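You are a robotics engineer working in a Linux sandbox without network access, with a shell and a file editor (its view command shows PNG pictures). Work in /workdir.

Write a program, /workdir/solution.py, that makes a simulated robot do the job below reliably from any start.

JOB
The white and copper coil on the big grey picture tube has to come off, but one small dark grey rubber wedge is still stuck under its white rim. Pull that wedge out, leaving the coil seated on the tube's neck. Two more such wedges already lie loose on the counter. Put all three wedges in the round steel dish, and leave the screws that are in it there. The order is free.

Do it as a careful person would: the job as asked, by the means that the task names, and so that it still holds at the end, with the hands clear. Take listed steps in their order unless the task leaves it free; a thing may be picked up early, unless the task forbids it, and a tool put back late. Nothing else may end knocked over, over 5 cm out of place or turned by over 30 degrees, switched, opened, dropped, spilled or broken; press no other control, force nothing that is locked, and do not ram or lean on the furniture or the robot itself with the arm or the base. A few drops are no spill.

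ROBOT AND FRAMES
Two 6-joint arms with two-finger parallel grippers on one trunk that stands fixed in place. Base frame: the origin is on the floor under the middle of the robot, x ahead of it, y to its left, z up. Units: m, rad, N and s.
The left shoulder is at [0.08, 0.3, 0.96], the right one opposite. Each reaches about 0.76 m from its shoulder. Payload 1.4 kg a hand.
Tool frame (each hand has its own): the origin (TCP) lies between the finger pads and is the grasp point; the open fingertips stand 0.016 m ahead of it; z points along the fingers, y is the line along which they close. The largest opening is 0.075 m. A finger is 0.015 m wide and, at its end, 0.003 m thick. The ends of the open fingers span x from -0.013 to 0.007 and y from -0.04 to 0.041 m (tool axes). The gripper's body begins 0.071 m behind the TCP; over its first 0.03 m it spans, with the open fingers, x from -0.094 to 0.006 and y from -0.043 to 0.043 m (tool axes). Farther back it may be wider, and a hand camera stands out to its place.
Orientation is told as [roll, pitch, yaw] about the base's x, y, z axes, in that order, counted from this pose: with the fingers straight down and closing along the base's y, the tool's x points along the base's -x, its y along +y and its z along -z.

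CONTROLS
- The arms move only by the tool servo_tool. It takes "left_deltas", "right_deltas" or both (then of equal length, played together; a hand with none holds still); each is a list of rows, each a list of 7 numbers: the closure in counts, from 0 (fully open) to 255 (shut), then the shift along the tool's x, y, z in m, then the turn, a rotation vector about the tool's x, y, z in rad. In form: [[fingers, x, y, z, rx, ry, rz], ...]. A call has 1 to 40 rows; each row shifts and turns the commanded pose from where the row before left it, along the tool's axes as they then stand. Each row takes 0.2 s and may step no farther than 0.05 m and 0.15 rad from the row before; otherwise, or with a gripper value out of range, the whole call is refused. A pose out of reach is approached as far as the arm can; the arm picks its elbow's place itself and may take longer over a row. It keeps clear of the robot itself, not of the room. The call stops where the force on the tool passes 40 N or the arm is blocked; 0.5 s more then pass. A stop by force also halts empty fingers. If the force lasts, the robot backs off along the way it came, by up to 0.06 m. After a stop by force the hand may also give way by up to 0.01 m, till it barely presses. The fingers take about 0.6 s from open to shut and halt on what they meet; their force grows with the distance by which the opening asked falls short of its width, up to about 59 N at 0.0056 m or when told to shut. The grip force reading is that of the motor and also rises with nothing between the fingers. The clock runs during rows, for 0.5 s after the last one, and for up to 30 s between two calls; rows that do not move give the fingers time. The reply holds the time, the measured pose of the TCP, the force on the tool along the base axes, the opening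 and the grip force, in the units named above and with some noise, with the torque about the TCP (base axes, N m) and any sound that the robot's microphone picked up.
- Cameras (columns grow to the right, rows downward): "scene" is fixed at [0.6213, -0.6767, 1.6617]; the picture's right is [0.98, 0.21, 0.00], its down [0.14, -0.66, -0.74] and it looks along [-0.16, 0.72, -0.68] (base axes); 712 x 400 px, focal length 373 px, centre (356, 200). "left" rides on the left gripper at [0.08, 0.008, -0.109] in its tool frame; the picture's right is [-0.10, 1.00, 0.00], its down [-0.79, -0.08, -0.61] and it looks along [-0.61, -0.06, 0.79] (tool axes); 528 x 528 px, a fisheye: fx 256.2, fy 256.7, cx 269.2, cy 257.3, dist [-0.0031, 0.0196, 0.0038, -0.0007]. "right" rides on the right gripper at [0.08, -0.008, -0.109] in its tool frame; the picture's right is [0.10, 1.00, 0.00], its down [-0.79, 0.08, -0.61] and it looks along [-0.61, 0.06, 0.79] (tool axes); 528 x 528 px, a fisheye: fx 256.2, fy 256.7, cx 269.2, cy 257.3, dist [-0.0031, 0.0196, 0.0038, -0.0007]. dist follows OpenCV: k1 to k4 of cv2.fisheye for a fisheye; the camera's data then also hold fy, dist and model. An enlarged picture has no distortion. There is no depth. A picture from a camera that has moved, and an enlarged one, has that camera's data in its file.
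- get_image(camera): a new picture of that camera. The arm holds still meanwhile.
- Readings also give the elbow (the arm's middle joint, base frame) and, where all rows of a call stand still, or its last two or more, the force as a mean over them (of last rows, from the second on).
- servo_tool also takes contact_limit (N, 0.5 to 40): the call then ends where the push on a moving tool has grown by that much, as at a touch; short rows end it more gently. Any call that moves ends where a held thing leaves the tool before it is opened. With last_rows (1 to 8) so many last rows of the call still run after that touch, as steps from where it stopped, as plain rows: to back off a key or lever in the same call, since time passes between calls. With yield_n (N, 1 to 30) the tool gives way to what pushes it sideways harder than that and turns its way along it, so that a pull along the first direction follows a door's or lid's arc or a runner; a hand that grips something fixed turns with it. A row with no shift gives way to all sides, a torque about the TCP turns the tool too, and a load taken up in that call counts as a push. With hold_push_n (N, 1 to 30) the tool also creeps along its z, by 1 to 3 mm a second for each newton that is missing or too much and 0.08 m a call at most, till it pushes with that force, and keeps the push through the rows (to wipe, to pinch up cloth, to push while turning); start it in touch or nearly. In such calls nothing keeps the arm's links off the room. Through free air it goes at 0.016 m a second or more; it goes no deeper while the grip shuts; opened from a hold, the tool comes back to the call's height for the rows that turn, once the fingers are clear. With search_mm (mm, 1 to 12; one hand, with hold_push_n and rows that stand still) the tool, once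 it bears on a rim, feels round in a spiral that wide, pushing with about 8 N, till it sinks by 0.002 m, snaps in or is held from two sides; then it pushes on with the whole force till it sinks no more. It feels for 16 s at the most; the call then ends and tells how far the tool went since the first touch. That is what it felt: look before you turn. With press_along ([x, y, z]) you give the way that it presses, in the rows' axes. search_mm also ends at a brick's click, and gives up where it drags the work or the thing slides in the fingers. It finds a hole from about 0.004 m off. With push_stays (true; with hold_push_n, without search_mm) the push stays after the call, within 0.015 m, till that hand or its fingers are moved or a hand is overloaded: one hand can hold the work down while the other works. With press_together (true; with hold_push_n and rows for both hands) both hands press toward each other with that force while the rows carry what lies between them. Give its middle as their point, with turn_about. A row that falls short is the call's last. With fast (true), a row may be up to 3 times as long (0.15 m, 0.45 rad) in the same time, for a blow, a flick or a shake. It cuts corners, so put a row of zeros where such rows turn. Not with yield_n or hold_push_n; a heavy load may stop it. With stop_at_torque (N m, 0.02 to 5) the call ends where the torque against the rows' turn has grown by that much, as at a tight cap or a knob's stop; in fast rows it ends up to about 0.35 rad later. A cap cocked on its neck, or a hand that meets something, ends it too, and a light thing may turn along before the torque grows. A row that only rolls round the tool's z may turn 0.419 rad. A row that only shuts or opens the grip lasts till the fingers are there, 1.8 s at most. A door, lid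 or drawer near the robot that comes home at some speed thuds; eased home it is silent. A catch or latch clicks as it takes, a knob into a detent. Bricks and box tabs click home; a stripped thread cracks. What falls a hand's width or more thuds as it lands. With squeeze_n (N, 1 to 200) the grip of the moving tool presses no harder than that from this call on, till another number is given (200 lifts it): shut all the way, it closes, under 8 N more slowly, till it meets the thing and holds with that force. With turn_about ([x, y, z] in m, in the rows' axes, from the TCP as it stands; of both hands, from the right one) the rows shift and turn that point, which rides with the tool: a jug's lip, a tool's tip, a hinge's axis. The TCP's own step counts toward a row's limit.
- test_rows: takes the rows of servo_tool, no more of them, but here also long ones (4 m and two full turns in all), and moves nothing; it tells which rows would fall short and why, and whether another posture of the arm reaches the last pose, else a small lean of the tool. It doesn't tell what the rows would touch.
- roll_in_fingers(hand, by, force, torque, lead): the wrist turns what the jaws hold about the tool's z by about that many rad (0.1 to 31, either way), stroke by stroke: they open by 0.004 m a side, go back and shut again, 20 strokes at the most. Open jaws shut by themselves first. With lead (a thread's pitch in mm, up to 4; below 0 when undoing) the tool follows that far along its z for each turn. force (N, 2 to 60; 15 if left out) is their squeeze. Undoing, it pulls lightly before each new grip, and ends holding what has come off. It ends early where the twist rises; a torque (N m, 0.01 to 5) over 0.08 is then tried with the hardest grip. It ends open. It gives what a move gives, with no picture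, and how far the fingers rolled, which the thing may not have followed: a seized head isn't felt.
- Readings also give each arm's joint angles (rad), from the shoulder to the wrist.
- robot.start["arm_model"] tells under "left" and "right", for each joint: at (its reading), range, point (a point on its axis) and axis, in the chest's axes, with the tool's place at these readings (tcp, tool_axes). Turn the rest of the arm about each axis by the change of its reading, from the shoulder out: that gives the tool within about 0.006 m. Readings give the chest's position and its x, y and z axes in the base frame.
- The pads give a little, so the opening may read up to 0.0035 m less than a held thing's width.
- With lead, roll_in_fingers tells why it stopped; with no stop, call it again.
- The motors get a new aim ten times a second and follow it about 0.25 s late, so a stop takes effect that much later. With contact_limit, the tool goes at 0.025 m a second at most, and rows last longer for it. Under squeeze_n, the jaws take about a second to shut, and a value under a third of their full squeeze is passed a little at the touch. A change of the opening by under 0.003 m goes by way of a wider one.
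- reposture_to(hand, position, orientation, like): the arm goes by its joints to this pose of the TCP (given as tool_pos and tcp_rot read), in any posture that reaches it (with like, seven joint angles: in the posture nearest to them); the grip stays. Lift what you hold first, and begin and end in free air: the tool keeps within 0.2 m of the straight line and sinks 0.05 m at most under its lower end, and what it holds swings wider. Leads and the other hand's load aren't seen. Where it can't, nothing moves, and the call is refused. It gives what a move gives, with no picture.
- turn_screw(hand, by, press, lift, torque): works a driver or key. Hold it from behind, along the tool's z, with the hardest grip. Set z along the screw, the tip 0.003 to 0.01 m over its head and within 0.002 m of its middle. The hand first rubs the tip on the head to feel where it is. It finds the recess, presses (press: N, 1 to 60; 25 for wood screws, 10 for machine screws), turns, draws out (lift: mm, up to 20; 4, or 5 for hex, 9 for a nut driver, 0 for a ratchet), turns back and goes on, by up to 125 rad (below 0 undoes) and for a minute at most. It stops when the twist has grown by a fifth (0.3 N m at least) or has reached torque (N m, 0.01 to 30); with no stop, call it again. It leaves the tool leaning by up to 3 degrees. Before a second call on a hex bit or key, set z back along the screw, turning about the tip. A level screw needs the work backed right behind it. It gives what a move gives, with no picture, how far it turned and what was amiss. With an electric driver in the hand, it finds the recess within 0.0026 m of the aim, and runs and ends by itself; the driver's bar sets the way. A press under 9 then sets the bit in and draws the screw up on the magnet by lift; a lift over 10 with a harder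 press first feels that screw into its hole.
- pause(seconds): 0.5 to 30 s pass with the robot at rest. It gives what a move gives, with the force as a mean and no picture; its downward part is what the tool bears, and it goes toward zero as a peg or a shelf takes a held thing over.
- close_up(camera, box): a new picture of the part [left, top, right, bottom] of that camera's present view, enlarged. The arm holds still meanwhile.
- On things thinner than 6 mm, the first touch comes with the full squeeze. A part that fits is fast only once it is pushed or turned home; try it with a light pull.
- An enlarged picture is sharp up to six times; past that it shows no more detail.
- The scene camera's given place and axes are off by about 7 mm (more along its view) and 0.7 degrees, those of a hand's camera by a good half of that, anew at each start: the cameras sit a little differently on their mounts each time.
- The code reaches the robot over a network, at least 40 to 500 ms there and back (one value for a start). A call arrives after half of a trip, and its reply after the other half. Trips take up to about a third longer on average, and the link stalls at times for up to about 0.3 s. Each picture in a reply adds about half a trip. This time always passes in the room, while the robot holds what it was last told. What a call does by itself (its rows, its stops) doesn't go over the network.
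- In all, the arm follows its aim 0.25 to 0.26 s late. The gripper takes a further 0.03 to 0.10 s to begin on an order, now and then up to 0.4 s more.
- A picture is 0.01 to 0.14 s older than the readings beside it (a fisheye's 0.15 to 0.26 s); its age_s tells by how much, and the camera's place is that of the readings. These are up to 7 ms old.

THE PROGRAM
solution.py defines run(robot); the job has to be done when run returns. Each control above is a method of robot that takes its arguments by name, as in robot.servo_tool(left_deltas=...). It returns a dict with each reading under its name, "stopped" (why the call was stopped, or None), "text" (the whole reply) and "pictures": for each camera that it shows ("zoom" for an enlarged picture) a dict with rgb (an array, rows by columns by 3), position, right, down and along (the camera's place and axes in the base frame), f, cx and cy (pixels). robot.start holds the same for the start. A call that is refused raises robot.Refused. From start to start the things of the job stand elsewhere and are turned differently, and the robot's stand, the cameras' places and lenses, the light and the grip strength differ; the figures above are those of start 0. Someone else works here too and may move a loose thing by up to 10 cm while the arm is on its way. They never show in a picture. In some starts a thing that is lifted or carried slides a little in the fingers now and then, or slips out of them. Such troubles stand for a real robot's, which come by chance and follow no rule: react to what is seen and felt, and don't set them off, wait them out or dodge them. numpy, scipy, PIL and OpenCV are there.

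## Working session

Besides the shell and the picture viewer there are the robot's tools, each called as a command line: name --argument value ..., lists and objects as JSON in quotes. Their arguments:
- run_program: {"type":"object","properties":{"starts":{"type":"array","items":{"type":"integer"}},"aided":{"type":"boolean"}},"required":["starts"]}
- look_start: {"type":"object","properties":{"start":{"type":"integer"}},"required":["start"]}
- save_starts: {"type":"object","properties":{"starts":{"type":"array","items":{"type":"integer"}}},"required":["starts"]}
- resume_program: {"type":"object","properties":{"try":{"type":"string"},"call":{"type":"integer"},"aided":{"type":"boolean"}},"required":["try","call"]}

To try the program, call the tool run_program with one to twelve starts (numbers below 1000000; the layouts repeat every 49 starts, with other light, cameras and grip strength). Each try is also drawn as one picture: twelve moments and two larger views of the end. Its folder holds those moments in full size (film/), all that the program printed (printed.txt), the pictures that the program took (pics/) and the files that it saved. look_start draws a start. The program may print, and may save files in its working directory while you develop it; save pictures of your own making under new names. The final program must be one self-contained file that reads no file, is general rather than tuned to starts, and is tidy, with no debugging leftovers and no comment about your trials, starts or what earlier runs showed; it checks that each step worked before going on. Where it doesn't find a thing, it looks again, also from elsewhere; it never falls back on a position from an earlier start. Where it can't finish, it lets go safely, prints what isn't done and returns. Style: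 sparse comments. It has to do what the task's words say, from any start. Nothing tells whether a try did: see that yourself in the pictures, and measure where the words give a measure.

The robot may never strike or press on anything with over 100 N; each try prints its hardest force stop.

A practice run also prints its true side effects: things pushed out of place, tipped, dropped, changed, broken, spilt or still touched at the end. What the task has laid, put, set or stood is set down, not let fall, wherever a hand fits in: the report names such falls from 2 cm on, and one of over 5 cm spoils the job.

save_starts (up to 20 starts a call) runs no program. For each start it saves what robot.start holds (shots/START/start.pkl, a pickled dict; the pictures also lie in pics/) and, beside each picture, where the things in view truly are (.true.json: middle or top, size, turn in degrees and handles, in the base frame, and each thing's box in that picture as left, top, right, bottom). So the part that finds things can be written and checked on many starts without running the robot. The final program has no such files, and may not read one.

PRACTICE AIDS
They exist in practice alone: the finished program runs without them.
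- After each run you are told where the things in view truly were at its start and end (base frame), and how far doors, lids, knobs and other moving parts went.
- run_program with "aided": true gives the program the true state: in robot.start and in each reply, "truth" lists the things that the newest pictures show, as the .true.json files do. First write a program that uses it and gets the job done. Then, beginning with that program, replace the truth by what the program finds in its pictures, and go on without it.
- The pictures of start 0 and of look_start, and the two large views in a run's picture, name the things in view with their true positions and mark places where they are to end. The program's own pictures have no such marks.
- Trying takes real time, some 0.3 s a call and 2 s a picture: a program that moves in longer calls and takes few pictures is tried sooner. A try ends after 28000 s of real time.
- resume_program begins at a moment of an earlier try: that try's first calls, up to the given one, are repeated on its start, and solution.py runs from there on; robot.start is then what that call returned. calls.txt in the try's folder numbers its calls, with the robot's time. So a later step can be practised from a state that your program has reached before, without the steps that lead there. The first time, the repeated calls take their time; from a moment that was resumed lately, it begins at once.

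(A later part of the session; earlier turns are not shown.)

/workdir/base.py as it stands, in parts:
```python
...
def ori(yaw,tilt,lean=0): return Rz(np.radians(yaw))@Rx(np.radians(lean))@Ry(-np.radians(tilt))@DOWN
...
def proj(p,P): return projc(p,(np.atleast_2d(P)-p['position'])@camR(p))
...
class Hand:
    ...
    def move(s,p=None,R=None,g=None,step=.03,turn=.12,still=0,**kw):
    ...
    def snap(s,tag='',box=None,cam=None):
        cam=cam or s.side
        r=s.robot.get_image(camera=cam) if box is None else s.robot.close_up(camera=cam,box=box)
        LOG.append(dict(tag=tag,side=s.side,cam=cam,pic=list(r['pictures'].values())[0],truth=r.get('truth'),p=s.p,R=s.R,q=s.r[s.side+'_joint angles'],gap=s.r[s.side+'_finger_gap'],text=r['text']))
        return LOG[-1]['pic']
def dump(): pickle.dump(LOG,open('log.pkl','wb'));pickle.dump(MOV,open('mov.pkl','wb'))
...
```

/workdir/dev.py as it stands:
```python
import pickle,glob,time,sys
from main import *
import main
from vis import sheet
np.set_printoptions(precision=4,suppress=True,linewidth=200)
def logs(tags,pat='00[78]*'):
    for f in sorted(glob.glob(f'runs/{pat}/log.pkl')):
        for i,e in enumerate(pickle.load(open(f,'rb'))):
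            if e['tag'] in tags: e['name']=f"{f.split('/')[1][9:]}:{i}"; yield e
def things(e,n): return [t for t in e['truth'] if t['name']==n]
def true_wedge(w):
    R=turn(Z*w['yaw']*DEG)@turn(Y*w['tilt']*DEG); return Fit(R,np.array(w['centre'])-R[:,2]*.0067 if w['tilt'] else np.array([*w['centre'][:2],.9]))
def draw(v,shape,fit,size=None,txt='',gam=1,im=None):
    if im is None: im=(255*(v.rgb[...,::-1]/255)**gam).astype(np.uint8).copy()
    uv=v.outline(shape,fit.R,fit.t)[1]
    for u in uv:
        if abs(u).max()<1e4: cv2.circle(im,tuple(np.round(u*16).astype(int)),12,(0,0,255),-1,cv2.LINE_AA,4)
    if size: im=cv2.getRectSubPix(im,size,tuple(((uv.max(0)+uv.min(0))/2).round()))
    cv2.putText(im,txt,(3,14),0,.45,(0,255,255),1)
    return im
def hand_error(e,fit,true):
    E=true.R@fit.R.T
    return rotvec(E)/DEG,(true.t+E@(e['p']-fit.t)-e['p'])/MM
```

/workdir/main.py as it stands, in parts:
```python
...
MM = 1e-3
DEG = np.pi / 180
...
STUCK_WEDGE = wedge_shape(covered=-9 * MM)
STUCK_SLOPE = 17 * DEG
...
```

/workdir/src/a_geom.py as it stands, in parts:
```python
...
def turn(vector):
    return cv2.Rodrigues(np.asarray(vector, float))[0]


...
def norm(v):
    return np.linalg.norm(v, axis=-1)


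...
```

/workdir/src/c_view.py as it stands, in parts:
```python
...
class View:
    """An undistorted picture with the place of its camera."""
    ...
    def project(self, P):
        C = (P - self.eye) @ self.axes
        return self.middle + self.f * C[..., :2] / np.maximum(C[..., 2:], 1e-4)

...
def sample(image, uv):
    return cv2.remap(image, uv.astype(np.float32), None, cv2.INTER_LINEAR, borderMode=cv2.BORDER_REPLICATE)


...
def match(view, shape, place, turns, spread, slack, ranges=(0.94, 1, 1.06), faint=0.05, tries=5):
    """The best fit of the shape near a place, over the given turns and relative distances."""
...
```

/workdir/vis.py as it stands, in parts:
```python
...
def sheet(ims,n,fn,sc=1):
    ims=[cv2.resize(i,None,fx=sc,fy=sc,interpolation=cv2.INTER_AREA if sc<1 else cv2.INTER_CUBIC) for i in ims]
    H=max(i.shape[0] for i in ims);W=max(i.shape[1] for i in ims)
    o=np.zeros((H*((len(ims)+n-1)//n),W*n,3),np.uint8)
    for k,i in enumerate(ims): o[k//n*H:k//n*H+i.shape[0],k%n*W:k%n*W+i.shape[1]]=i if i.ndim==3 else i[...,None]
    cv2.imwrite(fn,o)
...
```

View /workdir/v/a.png

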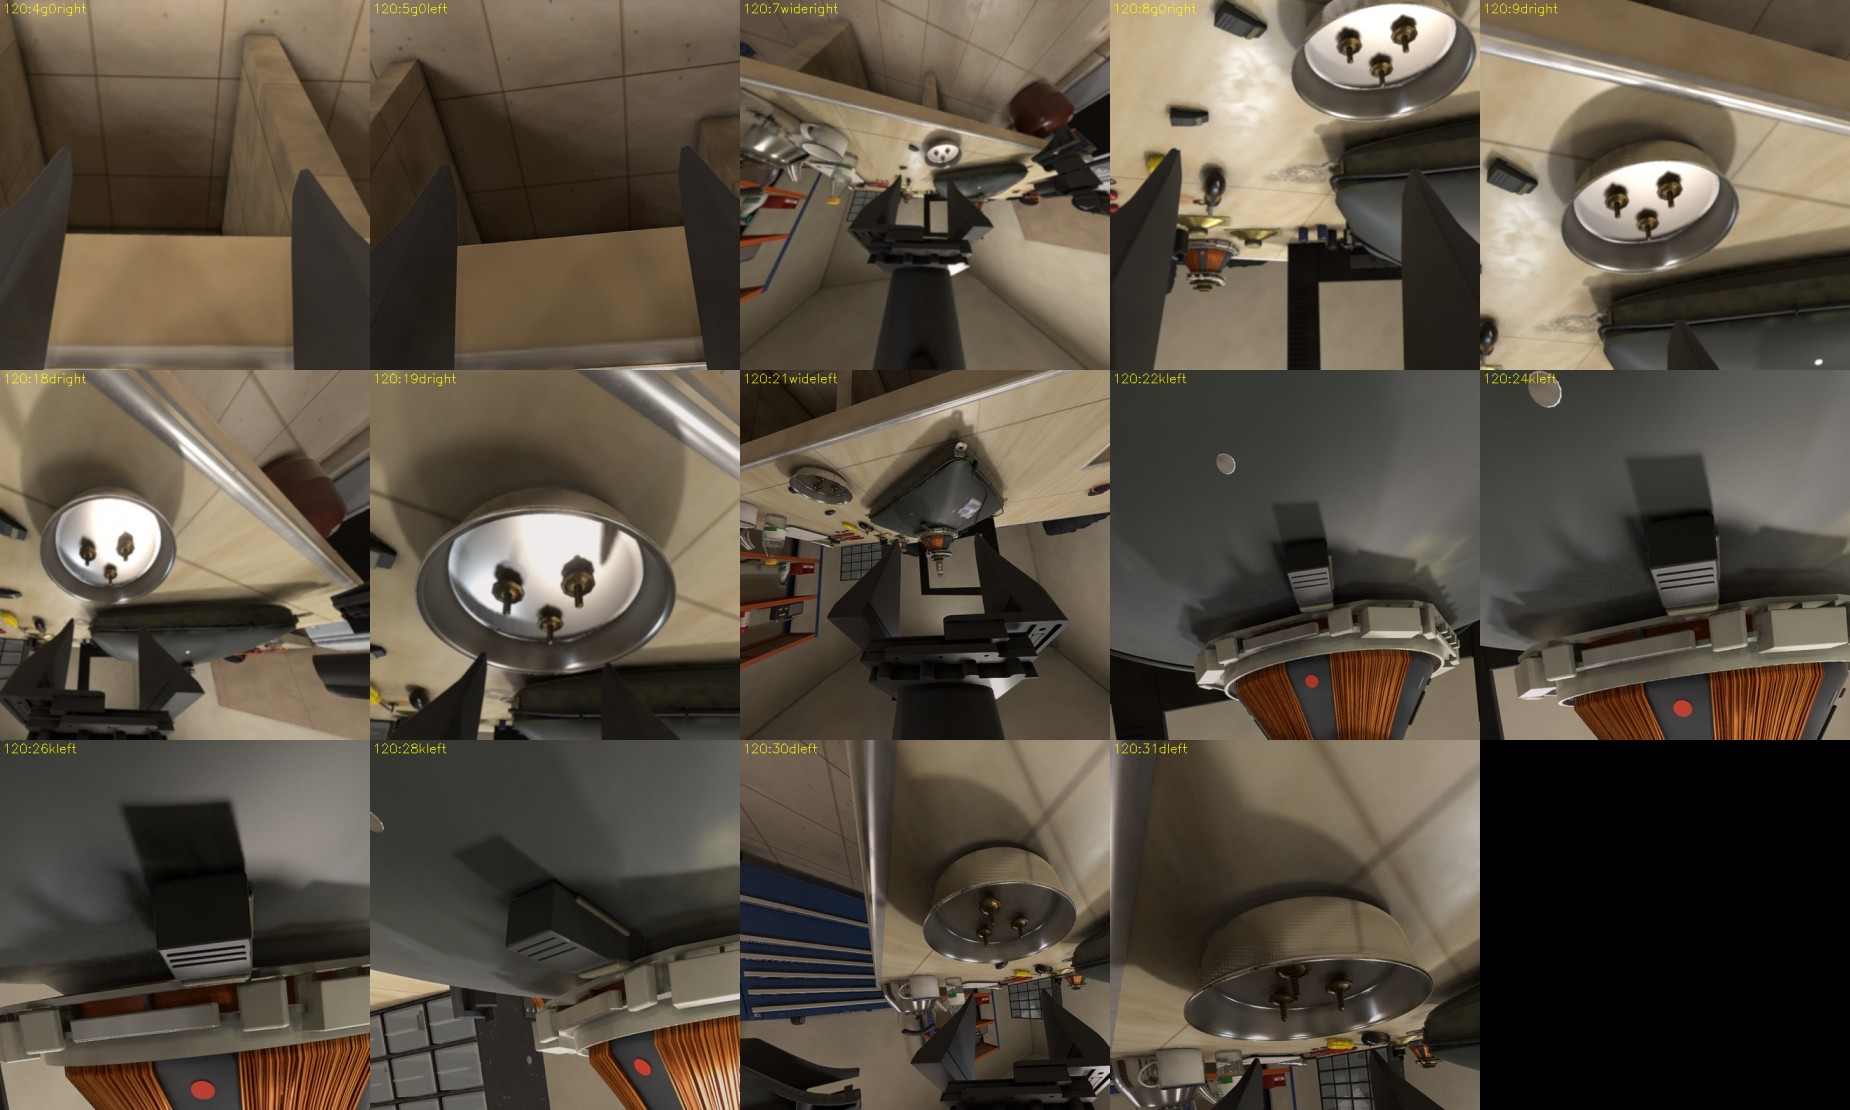

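```bash
cd /workdir && cat > t4.py <<'E'
from dev import *
ims=[]
for e in logs(('k',)):
    v=View(e['pic'])
    w=[t for t in things(e,'rubber wedge') if t['tilt']]
    if not w: continue
    tr=true_wedge(w[0]); t0=time.time()
    fit=match(v,STUCK_WEDGE,tr.t,[turn(Z*a*DEG)@turn(Y*STUCK_SLOPE) for a in range(150,240,8)],.03,np.array([3,3,10])*DEG)
    r,dp=hand_error(e,fit,tr)
    print(e['name'],round(fit.score,2),r.round(1),dp.round(1),round(norm(fit.t-v.eye),3),round(time.time()-t0,2))
    ims.append(draw(v,STUCK_WEDGE,fit,(240,240),e['name'],.6))
sheet(ims[:40],8,'v/a.png')
E
python3 t4.py
```

```text
11:37 0.52 [-0.8  0.2  3.3] [ 0.1 -7.5 14.8] 0.338 0.12
11:39 0.55 [-1.3 -0.7  1.3] [ 0.2 -2.8  8.6] 0.24 0.11
11:41 0.63 [-2.   0.2  0.2] [ 2.2 -1.6  7.3] 0.199 0.11
11:43 0.69 [-1.8  0.8  0.1] [ 2.4 -2.8  6.1] 0.174 0.11
11:45 0.58 [-1.4 -0.  -0.1] [ 2.6 -2.1  5. ] 0.217 0.11
11:47 0.54 [-1.  -0.7  3.8] [ 7.6 -2.2  7.2] 0.242 0.11
2:39 0.63 [-0.6  1.7  0.7] [ 3.7  4.8 -5.2] 0.327 0.11
2:41 0.62 [-0.1 -1.   0.9] [-2.2  0.2 -8.6] 0.232 0.11
2:43 0.65 [-1.1  1.8 -0.3] [ 1.1  2.  -5.7] 0.195 0.11
2:45 0.76 [-0.8  0.8  0.4] [ 1.9  1.4 -6.2] 0.172 0.11
2:47 0.6 [-0.8  2.8 -0. ] [ 1.3  1.1 -5. ] 0.219 0.11
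2:49 0.63 [0.1 1.6 1.4] [ 4.4  4.4 -4.6] 0.238 0.11
27:39 0.57 [ 0.3 -1.5 -0.8] [-12.5   1.3  -4.9] 0.338 0.11
27:41 0.62 [-0.3  1.  -3.4] [ 0.9  5.7 -3.7] 0.232 0.11
27:43 0.69 [ 0.3  1.2 -3. ] [ 0.9  3.5 -3.4] 0.198 0.11
27:45 0.75 [ 1.2  0.3 -3. ] [ 0.8  2.5 -3.9] 0.174 0.11
27:47 0.64 [ 0.8  0.2 -2.8] [ 0.7  3.  -1.2] 0.219 0.11
101:22 0.6 [ 0.5  1.7 -1.3] [ 7.3  2.5 -9.3] 0.324 0.11
101:24 0.62 [ 0.7 -0.5 -1.6] [  3.3  -1.7 -10.9] 0.223 0.11
101:26 0.7 [ 0.5  0.3 -1.3] [ 7.2 -1.1 -9.8] 0.168 0.11
101:28 0.57 [ 0.1  1.9 -1.8] [ 6.9 -6.3 -7.9] 0.211 0.11
110:22 0.64 [ 1.9  3.6 -1.3] [-1.7  5.3 -7.1] 0.333 0.11
110:24 0.63 [ 1.2  3.9 -1.6] [-1.7  4.2 -8.3] 0.232 0.11
110:26 0.62 [ 1.2  2.6 -1.5] [-3.   4.2 -8.8] 0.182 0.11
110:28 0.61 [-0.3  2.5 -3.1] [ 2.1  3.1 -9. ] 0.216 0.11
116:22 0.57 [-0.5 -2.8 -0.1] [-6.1 -1.8 -5.6] 0.336 0.11
116:24 0.56 [-1.5 -2.4  1.6] [-14.5  -6.1   4. ] 0.245 0.11
116:26 0.71 [-2.   0.5  0.1] [-5.9 -2.6  3.9] 0.189 0.11
116:28 0.6 [-1.6 -0.4  0. ] [-5.3  2.9 -0.2] 0.226 0.11
118:22 0.54 [-2.   2.2  2.7] [ 18.9   0.3 -16.4] 0.305 0.11
118:24 0.59 [-3.   3.   2.2] [ 10.5   1.3 -10.1] 0.211 0.11
118:26 0.73 [-3.7  2.2  0.2] [ 6.2  3.2 -8.9] 0.166 0.11
118:28 0.53 [-4.2  3.3  3. ] [-3.4 -2.  -4.5] 0.216 0.11
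120:22 0.63 [ 0.6  1.2 -2.7] [13.3  1.7 -3. ] 0.313 0.11
120:24 0.63 [ 1.1  1.1 -2.3] [ 8.4 -3.9 -1.9] 0.211 0.11
120:26 0.76 [ 1.6 -0.1 -2. ] [ 9.2 -4.2 -2.2] 0.162 0.11
120:28 0.62 [ 1.  -0.7 -0.6] [ 2.9 -9.1 -0.7] 0.209 0.11
126:22 0.55 [-0.6 -1.5  0. ] [ -3.6   3.4 -10.2] 0.333 0.11
126:24 0.56 [-0.9  1.1 -0.7] [-4.3  1.  -2.7] 0.236 0.1
126:26 0.69 [-1.2 -0.9 -0.3] [-6.2  1.  -5.5] 0.186 0.11
126:28 0.55 [-3.3  1.5 -1.7] [ 2.9  3.  -5.7] 0.219 0.11
132:22 0.49 [-2.8  2.5 -0.7] [ 1.1  1.1 31.4] 0.347 0.11
132:24 0.46 [-2.3 -1.4 -0.5] [-14.2  -2.8  17.8] 0.246 0.11
132:26 0.5 [-1.2  1.7 -1.7] [-11.1  -5.4  15.2] 0.194 0.11
132:28 0.58 [ 0.2 -3.3 -1.4] [-15.    6.4  12.8] 0.234 0.12
145:22 0.56 [-0.5 -1.8  3.7] [-3.5 -5.7 -0.7] 0.329 0.12
145:24 0.62 [-1.   0.8  0.9] [ 7.9 -2.9 -0.1] 0.213 0.11
145:26 0.78 [ 0.3 -0.6  2.2] [ 5.7 -6.7 -0.9] 0.166 0.11
145:28 0.62 [-0.1  1.4  1.1] [ 5.1 -7.9 -2.2] 0.208 0.12
```

View /workdir/v/a.png

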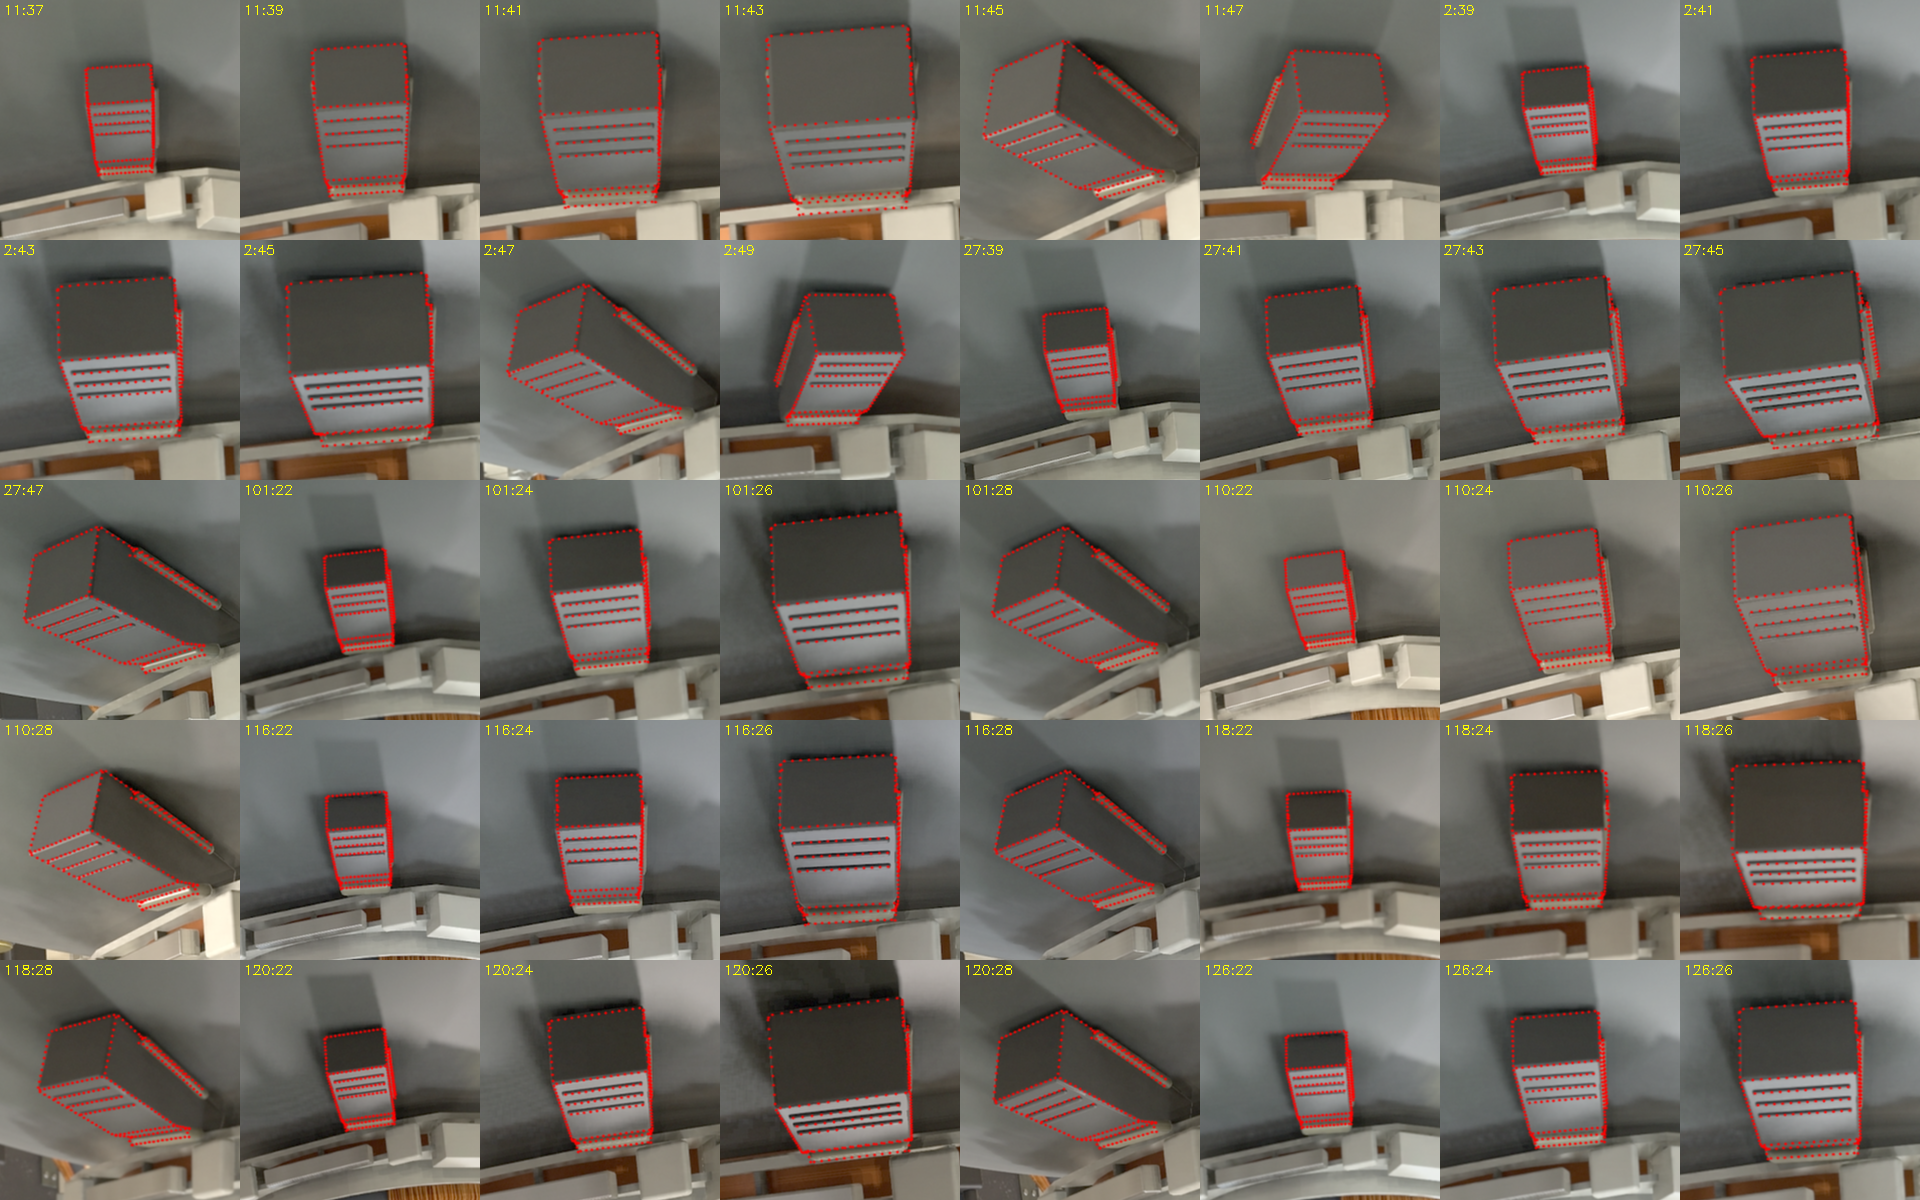

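```bash
cd /workdir && cat > body.py <<'E'
def run(robot):
    h=Hand(robot,'right');sc=robot.start['pictures']['scene'];pickle.dump(robot.start,open('start.pkl','wb'))
    h.move(h.cp+[0,0,.11],ori(0,10));h.move((.45,-.3,1.2),ori(0,40))
    eye=np.array(sc['position'])
    c=np.array([.5,-.35,1.33]);v=c-eye;v/=np.linalg.norm(v)
    z=np.array([1.,0,0]);z-=v*(v@z);z/=np.linalg.norm(z)
    for name,y,g in(('side',v,0),('side',v,255),('front',np.cross(z,v),255),('front',np.cross(z,v),190),('front',np.cross(z,v),100),('front',np.cross(z,v),0)):
        R=np.c_[np.cross(y,z),y,z]
        h.move(c+z*.05,R,g=g,still=4)
        u,w=proj(sc,h.p-z*.07)[0];h.snap(name,[int(u-170),max(0,int(w-95)),int(u+170),max(0,int(w-95))+190],'scene')
        u,w=proj(sc,h.p-z*.02)[0];h.snap(name,[int(u-64),int(w-36),int(u+64),int(w+36)],'scene')
        h.snap('g',[170,150,370,350])
    dump()
E
cat base.py body.py > solution.py
```

```text
(no output)
```

run_program --starts '[0]' --aided true

```text
start 0: the program ran to its end; ended at 28 s after 25 calls; force stops 0; side effects: none; picture: runs/009_start0/film.png
truly, at the start (base frame, m): rubber wedge middle [0.651, 0.219, 1.05], turned -167.0 degrees; steel parts dish middle [0.52, -0.06, 0.921], turned -90.0 degrees; rubber wedge middle [0.638, -0.104, 0.907], turned 99.0 degrees; rubber wedge middle [0.654, -0.309, 0.906], turned -162.0 degrees; enamel mug middle [0.52, -0.455, 0.94], turned -180.0 degrees; tube screw middle [0.52, -0.086, 0.925], turned -90.0 degrees; tube screw middle [0.497, -0.047, 0.925], turned -10.0 degrees; tube screw middle [0.543, -0.047, 0.925], turned -50.0 degrees; water bottle middle [0.64, -0.455, 1.006], turned -90.0 degrees; stove kettle middle [0.545, -0.605, 1.012], turned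 180.0 degrees; kettle lid middle [0.528, -0.605, 1.037], turned 180.0 degrees; lid middle [0.64, -0.455, 1.11], turned -90.0 degrees; picture tube middle [0.766, 0.25, 1.066], turned -60.0 degrees
truly, at the end (base frame, m): rubber wedge middle [0.651, 0.219, 1.05], turned -167.0 degrees; steel parts dish middle [0.52, -0.06, 0.921], turned -90.0 degrees; rubber wedge middle [0.638, -0.104, 0.907], turned 99.0 degrees; rubber wedge middle [0.654, -0.309, 0.906], turned -162.0 degrees; lid middle [0.64, -0.455, 1.11], turned -90.0 degrees; water bottle middle [0.64, -0.455, 1.006], turned -90.0 degrees; tube screw middle [0.497, -0.047, 0.925], turned -10.0 degrees; enamel mug middle [0.52, -0.455, 0.94], turned -180.0 degrees; tube screw middle [0.543, -0.047, 0.925], turned -50.0 degrees; stove kettle middle [0.545, -0.605, 1.012], turned 180.0 degrees; tube screw middle [0.52, -0.086, 0.925], turned -90.0 degrees; picture tube middle [0.766, 0.25, 1.066], turned -60.0 degrees
UNREACH [ 0.45 -0.3   1.2 ] 0.5164472571829734 None
```

```bash
cd /workdir && cat > s2.py <<'E'
from dev import *
from vis import proj,line
ims=[]
L=pickle.load(open('runs/009_start0/log.pkl','rb'))
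for i in (0,1,6,7,9,10,15,16):
    e=L[i];im=(255*(e['pic']['rgb'][...,::-1]/255)**.6).astype(np.uint8).copy()
    ax=0 if e['tag']=='side' else 1
    for z in np.arange(-.2,.021,.02):
        for x in np.arange(-.1,.101,.02):
            P=np.zeros(3);P[ax]=x;P[2]=z
            u=proj(e['pic'],e['p']+e['R']@P)[0];cv2.circle(im,tuple(u.round().astype(int)),2,(0,255,0) if abs(x)+abs(z)<1e-6 else (0,0,255),-1)
    cv2.putText(im,f"{e['tag']} {e['gap']}",(3,18),0,.6,(0,255,255),1); ims.append(im)
sheet(ims,2,'v/a.png')
E
python3 s2.py
```

```text
(no output)
```

View /workdir/v/a.png

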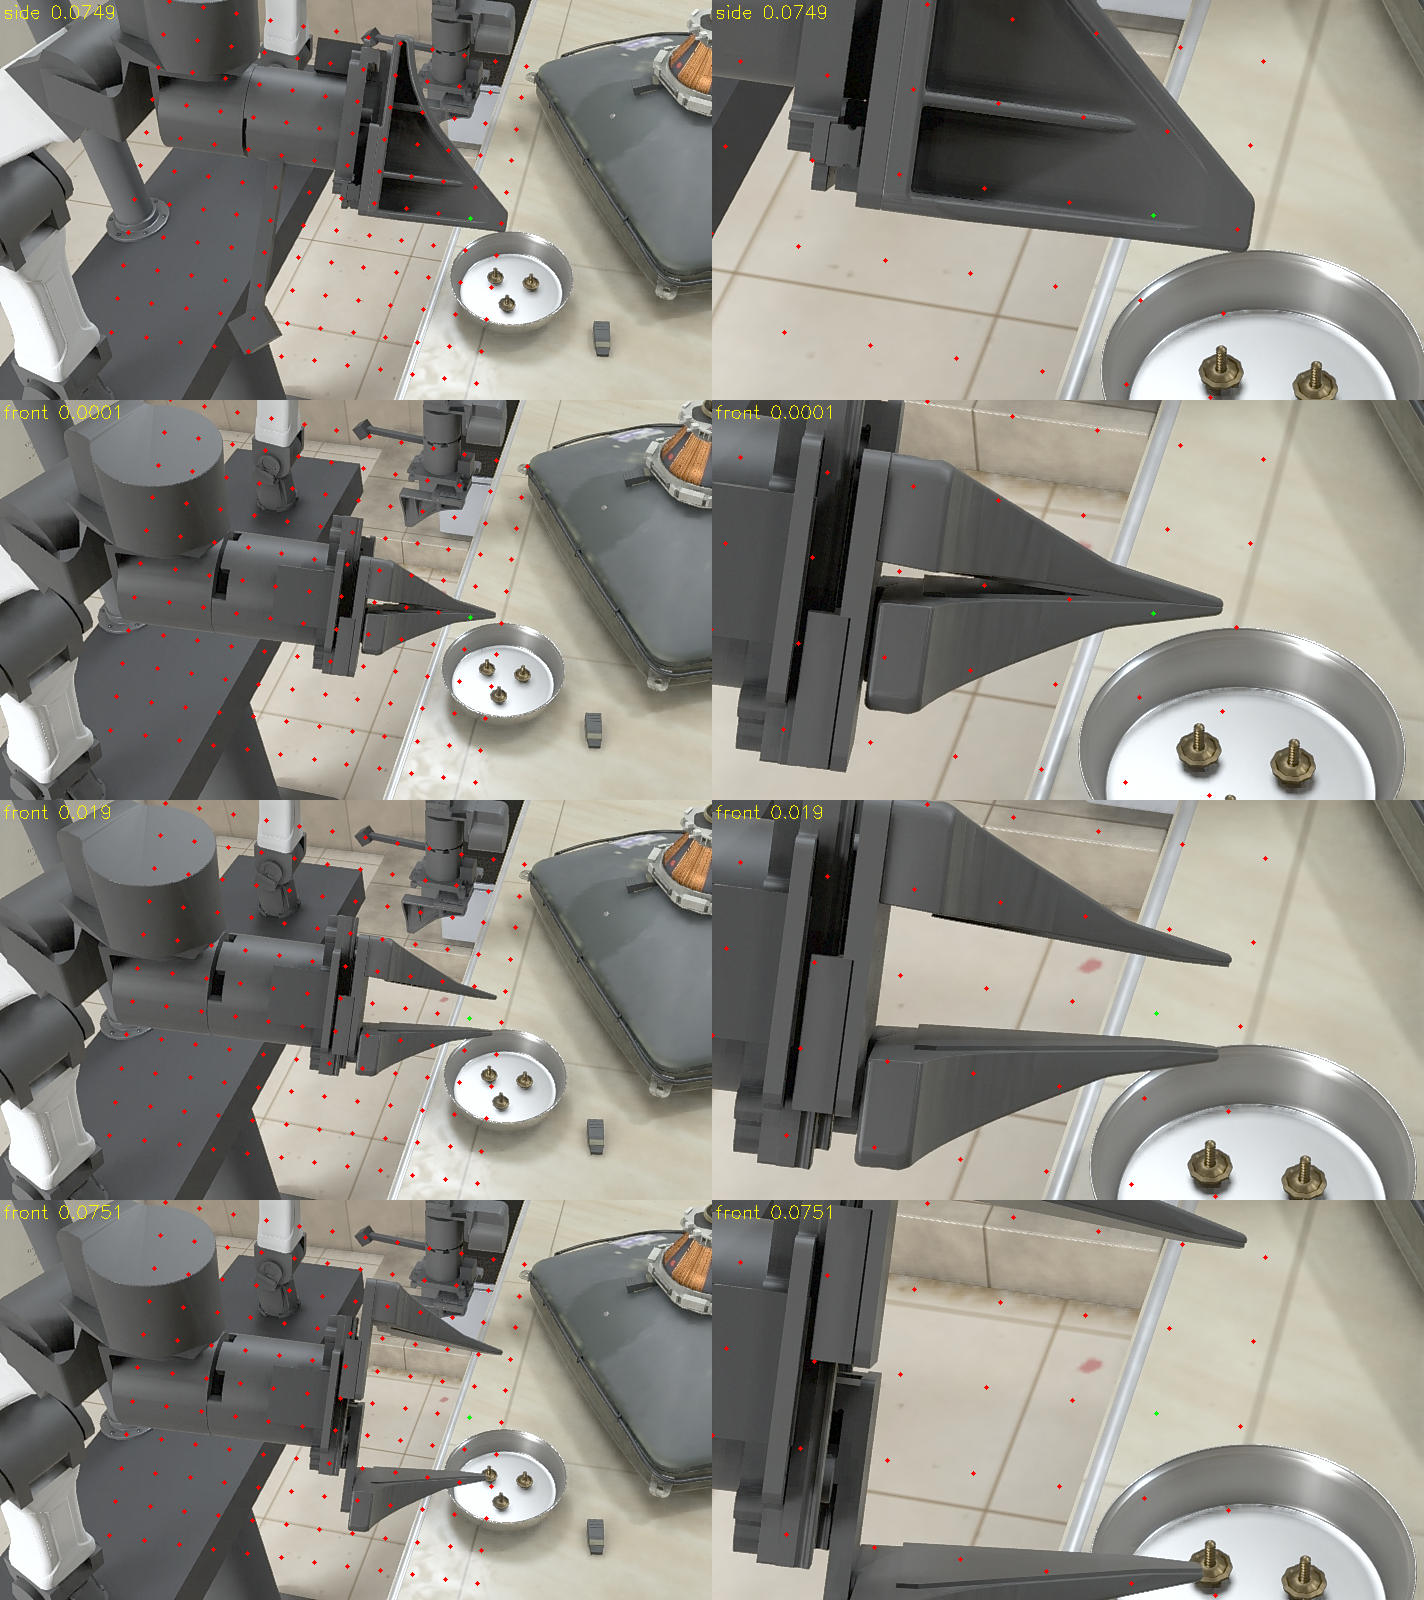

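```bash
cd /workdir && cat > t5.py <<'E'
import pickle,glob,numpy as np
np.set_printoptions(precision=1,suppress=True,linewidth=200)
for f in sorted(glob.glob('runs/00[78]*/mov.pkl')):
    M=pickle.load(open(f,'rb'))
    for side in('left','right'):
        m=[x for x in M if x[0]==side and x[3] is not None]
        qc=np.array([x[1] for x in m]);qr=np.array([x[3] for x in m])
        d=qc[1:]-qr[:-1];e=(qr-qc)[1:]*1e3
        o=[]
        for j in range(6):
            p=e[d[:,j]>.04,j];n=e[d[:,j]<-.04,j]
            o.append('%5.1f±%.1f %5.1f±%.1f'%(p.mean(),p.std(),n.mean(),n.std()) if len(p) and len(n) else ' '*19)
        print(f[9:17],side[0],' | '.join(o))
M=pickle.load(open('runs/007_start11/mov.pkl','rb'))
m=[x for x in M if x[0]=='right' and x[3] is not None]
for a,b in zip(m,m[1:]): print(((b[1]-a[3])*1e3).round(0),(b[3]-b[1])*1e3,(b[2]-b[3])*1e3)
E
python3 t5.py
```

```text
start11/ l  -3.1±2.6   2.8±3.1 | -12.7±9.9  -9.9±14.1 |   7.4±8.1   9.3±22.8 | -31.9±0.6   0.4±9.5 |  -5.8±3.9   4.4±5.6 |  -8.9±2.7   5.7±3.4
start11/ r  -2.4±1.7   3.0±2.0 | -10.2±7.9   9.6±1.7 |  -3.6±5.8   9.2±9.4 |  -7.1±5.6   2.5±5.4 |  -1.4±3.4   5.9±2.0 |  -6.8±1.1   5.0±2.1
start2/m l  -1.0±2.7   2.7±1.6 |  -8.3±4.6  -3.0±4.8 |  -4.6±8.8  14.6±6.4 |  -4.3±0.8   3.3±5.4 |  -2.2±4.6   5.9±2.4 |  -2.8±2.3   3.2±0.2
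start2/m r  -1.1±2.3   2.4±1.2 | -12.6±2.8   7.4±5.1 |  -0.3±3.4   9.8±6.0 |  -8.8±2.6   4.5±3.7 |  -3.0±0.3   7.6±3.6 |  -5.6±1.5   4.7±2.4
start27/ l  -2.1±1.4   3.1±3.6 | -11.7±9.1  -0.4±2.7 |  16.6±3.0   6.4±22.4 |  -0.9±13.8  -3.1±5.2 |  -4.8±2.3   9.7±0.0 |  -4.1±1.4   0.5±2.7
start27/ r  -5.3±2.8   0.4±2.6 | -18.7±6.1   5.3±6.4 |   4.8±8.3  22.6±17.8 | -13.5±10.1   2.0±7.4 |  -5.6±2.1   4.3±3.0 |  -7.7±1.6   2.7±2.6
start101 l  -0.9±2.8   4.8±1.2 | -14.4±14.5  -6.0±7.3 |  19.3±25.7  11.5±24.3 | -14.3±5.4  -7.2±12.8 |  -3.9±0.7   9.2±0.0 |  -5.6±4.1   5.8±2.3
start101 r  -2.6±3.2   2.3±2.7 |  -2.9±14.3   8.7±5.8 |   6.7±15.1  -5.9±18.5 |  -0.8±12.4   4.5±6.0 |                     |  -6.5±0.6   4.2±2.4
start110 l  -3.8±1.1   5.7±1.9 | -10.8±7.6  14.9±0.0 |   9.9±0.0   3.9±8.1 |  -1.5±0.0   2.6±8.2 |  -5.7±2.1   7.3±3.1 |  -3.4±1.6   5.2±3.1
start110 r  -3.7±1.8   5.4±2.4 | -10.7±7.0  13.7±3.6 |  -8.6±6.9  12.4±13.3 | -11.1±4.9   3.9±6.2 |                     |  -4.6±2.6   8.9±2.7
start116 l  -3.8±1.8   2.3±0.5 |  -7.3±3.7  -4.3±8.8 |   0.3±12.1   2.6±3.9 |   0.1±0.5   5.8±9.5 |  -6.1±2.2   4.7±2.3 |  -5.8±4.4   7.7±2.1
start116 r  -1.8±1.8   2.5±2.0 |  -7.5±11.2   9.1±4.0 |  -1.7±8.3   8.7±11.4 | -11.8±8.0   2.0±3.4 |                     |  -6.3±1.1   5.5±2.0
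start118 l  -0.8±1.2   4.9±0.8 |  -7.0±4.9 -12.3±12.3 |  22.1±0.0  10.6±4.9 |  -9.2±6.1   5.7±10.2 |  -4.4±1.6  10.8±0.0 |  -3.2±2.3   5.2±0.8
start118 r  -2.3±2.0   3.8±2.3 |  -2.3±15.2   9.2±9.0 |  -4.7±10.9   1.9±18.7 |  -1.6±5.0   7.6±12.3 |                     |  -2.9±0.3   6.2±2.0
start120 l  -1.4±3.8   2.4±1.2 | -15.9±7.6 -18.4±8.0 |                     | -22.5±6.3   5.1±6.6 |  -3.7±3.2   0.9±2.1 |  -3.4±1.4   4.4±3.6
start120 r  -2.7±1.7   5.2±2.2 |  -2.6±6.6   7.7±5.8 |  -2.9±6.0   2.5±7.5 |  -4.1±4.7   5.2±5.8 |                     |  -3.8±0.1   5.3±2.1
start126 l  -2.5±2.8   1.6±0.2 | -11.2±4.9 -11.1±6.3 |  -1.8±10.6  10.5±8.9 |  -8.8±5.0   8.7±10.8 |  -4.5±5.1  -1.1±0.0 |  -5.6±1.7   3.8±2.7
start126 r  -1.2±1.8   0.4±3.1 |  -4.7±8.1  17.6±3.6 |  -9.8±7.7   1.6±13.2 |  -2.0±7.5   4.1±9.1 |                     |  -5.3±1.9   5.5±2.0
start132 l  -8.0±7.1   3.1±2.3 | -14.7±8.0 -10.2±16.9 |  17.5±14.9  24.8±19.8 | -19.3±9.3  -3.7±6.1 |  -9.1±4.3   3.4±2.5 |  -7.4±5.4   5.4±1.2
start132 r  -0.5±2.4   6.3±5.5 |  -1.1±5.4  10.4±9.7 |  -2.0±12.7   4.3±19.1 | -17.1±8.2   4.2±4.4 |                     |  -3.1±0.6   4.7±2.0
start145 l  -2.9±2.1   2.4±0.0 |  -7.8±6.9  -6.2±7.9 |   7.2±0.0  13.9±3.4 | -10.2±3.9  -2.4±5.9 |  -4.3±2.0   8.8±0.0 |  -4.1±2.2   6.7±0.4
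start145 r  -3.6±3.1   2.8±2.8 |  -5.8±8.0   9.9±10.7 |  -2.2±16.1  -0.5±13.3 |  -3.5±11.7   8.6±6.8 |                     |  -5.4±1.4   4.5±1.8
[  56.  320. -586.   77.   14.   54.] [-4.3  2.6 -4.1  2.9 -7.2 -8. ] [ 0.7  0.1  0.2  1.   0.1 -0.7]
[ 194.  300.  -23. -628.   -7.  -46.] [ -2.7 -16.3  15.8   7.3   2.1   8.8] [ 0.3 -0.7  2.1 -0.9  0.1  0.2]
[   3.   33.   85. -212.   -2.   -9.] [ -4.3 -17.   -2.8   7.9  -0.7   3.9] [-0.1 -0.5  2.  -2.1  2.9  1.1]
[  47.    4.  -56.  152.   25. -842.] [-3.9  9.8 -2.1 -4.3 -6.5  2.5] [ 0.   0.2  1.  -0.8  1.4 -0.7]
[  16.   13.  -44.  115.   10. -863.] [ -0.5 -11.5  10.3  -5.3  -0.8   5.8] [ 0.4  1.4 -2.   1.5 -0.4  1.1]
[ -54.  -52.   28.  -57.  -27. 1692.] [ 5.3 11.2 -1.2  1.8  0.3 -6.8] [ 0.3  0.2 -0.9  1.1  1.9 -0.2]
[-44.  -5.  35. -42. -22. 848.] [ 2.3  5.2 11.4 -6.7  6.6 -6.5] [-0.5 -0.2 -0.7  0.9 -0.5 -0.9]
[ -88.  -88. -296.  552.   67. -725.] [ 2.   9.  13.  -2.  -4.8  6.5] [-1.5 -0.9  0.5  1.3 -1.2  0.3]
[ -89. -177.  625. -646.  -46. -117.] [ 3.3 10.5 -5.5  7.8  7.8  4.2] [-0.  -2.7  1.7  0.4  1.4 -1.2]
[  -3.   20.   92. -212.   -8.   -4.] [  0.4 -13.4  -2.1   1.6   3.4   1.6] [-0.1 -0.6 -1.1  0.2 -1.2  0.4]
[  49.   -8.  -50.  160.   25. -834.] [ -3.4  12.1   6.4 -16.3  -4.9   5.4] [-0.8 -0.3  0.1 -0.3 -1.3 -0.2]
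[  18.    6.  -40.  119.    8. -863.] [ -0.8  -4.9  14.5 -14.2  -1.    5. ] [ 0.4 -0.  -0.8  0.5  0.3 -0.9]
[ -63.  -56.    3.  -31.  -31. 1685.] [ 2.3 11.9 -3.5  2.4  1.4 -8.2] [-0.1 -1.2 -0.7 -0.6  0.8  1.2]
[-47.  -1.  33. -43. -27. 844.] [  5.8   0.6 -10.9   8.1   9.7  -5.8] [-0.9  0.9  0.   0.  -2.  -1.4]
[ 126.  190. -676.  666.   67. -720.] [ -1.1 -13.3  17.3  -9.5   2.    6.8] [-0.3  0.4 -0.8  1.8 -1.   0. ]
[-52. 120. 115. -57. -36. -51.] [  3.9  -5.  -15.1   4.4   8.6   1.5] [-0.1  0.6 -2.1  1.8  0.   0.6]
[-4.  5. 15. -4. -9. -2.] [  3.9  -5.6 -13.7   3.6   8.6   1.6] [-0.1  1.2 -3.5  2.6  0.   0.6]
[-4.  6. 14. -4. -9. -2.] [  2.9  -0.7 -16.7   5.7   8.    0.6] [ 1.   0.3 -0.5  0.5  0.6  1.5]
[-3.  1. 17. -6. -8. -1.] [  4.    3.6 -18.8   7.6  10.    1.8] [-0.1 -1.   1.6 -1.4 -1.5  0.4]
[ -4.  -4.  19.  -8. -10.  -2.] [  2.    3.2 -18.1   7.1   6.1   1.8] [-0.2 -0.5  0.9 -0.9  0.5  0.4]
[  51. -110. -115.   60.   28.   43.] [ 0.9  7.1  6.3 -5.9  0.6 -5.2] [-0.4 -1.   1.3 -0.8 -1.7 -0. ]
[ 359.  214. -137. -175.  -52. -105.] [ -2.  -18.8  26.8  -6.4   3.9   3.3] [-0.9 -2.5  3.2 -0.3 -0.7 -0.3]
[   2.  -23.  166. -145.   -4.   -3.] [-1.8 18.   1.  -1.4  5.   1.8] [-1.1  0.6 -0.1  0.9  0.2  0.2]
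[-479. -611.  533.  409.   -5.   -2.] [-1.1  7.8  2.7 -9.   5.5  2.9] [-0.9 -0.4 -2.1  0.9 -0.3 -0.9]
```

```bash
cd /workdir && cat > s3.py <<'E'
from dev import *
L=pickle.load(open('runs/009_start0/log.pkl','rb'))
E=[L[2],L[17]]+[e for e in logs(('g0',),'008_start1[01]*')][:9:2]
ims=[]
for e in E[:6]:
    v=View(e['pic']);g=(255*(v.rgb[...,::-1]/255)**.5).astype(np.float32)
    a=np.arange(-40,10,.2)*MM;z=np.arange(24,-36,-.2)*MM
    row=[]
    for s in(-1,1):
        A,Zz=np.meshgrid(a,z)
        P=np.dstack([A,0*A+s*.0375,Zz]);i1=sample(g,v.project(P@e['R'].T+e['p']))
        A,Zz=np.meshgrid(np.arange(30,60,.2)*MM,z)
        P=np.dstack([0*A+.006,s*A,Zz]);i2=sample(g,v.project(P@e['R'].T+e['p']))
        for i in(i1,i2):
            i[20::50,::2]=(0,0,255);i[::2,::50]=(0,0,255);row.append(i)
    row.append(cv2.resize(g,(300,300)))
    ims.append(np.hstack(row).astype(np.uint8))
sheet(ims[:4],1,'v/a.png',1.3)
E
python3 s3.py
```

```text
(no output)
```

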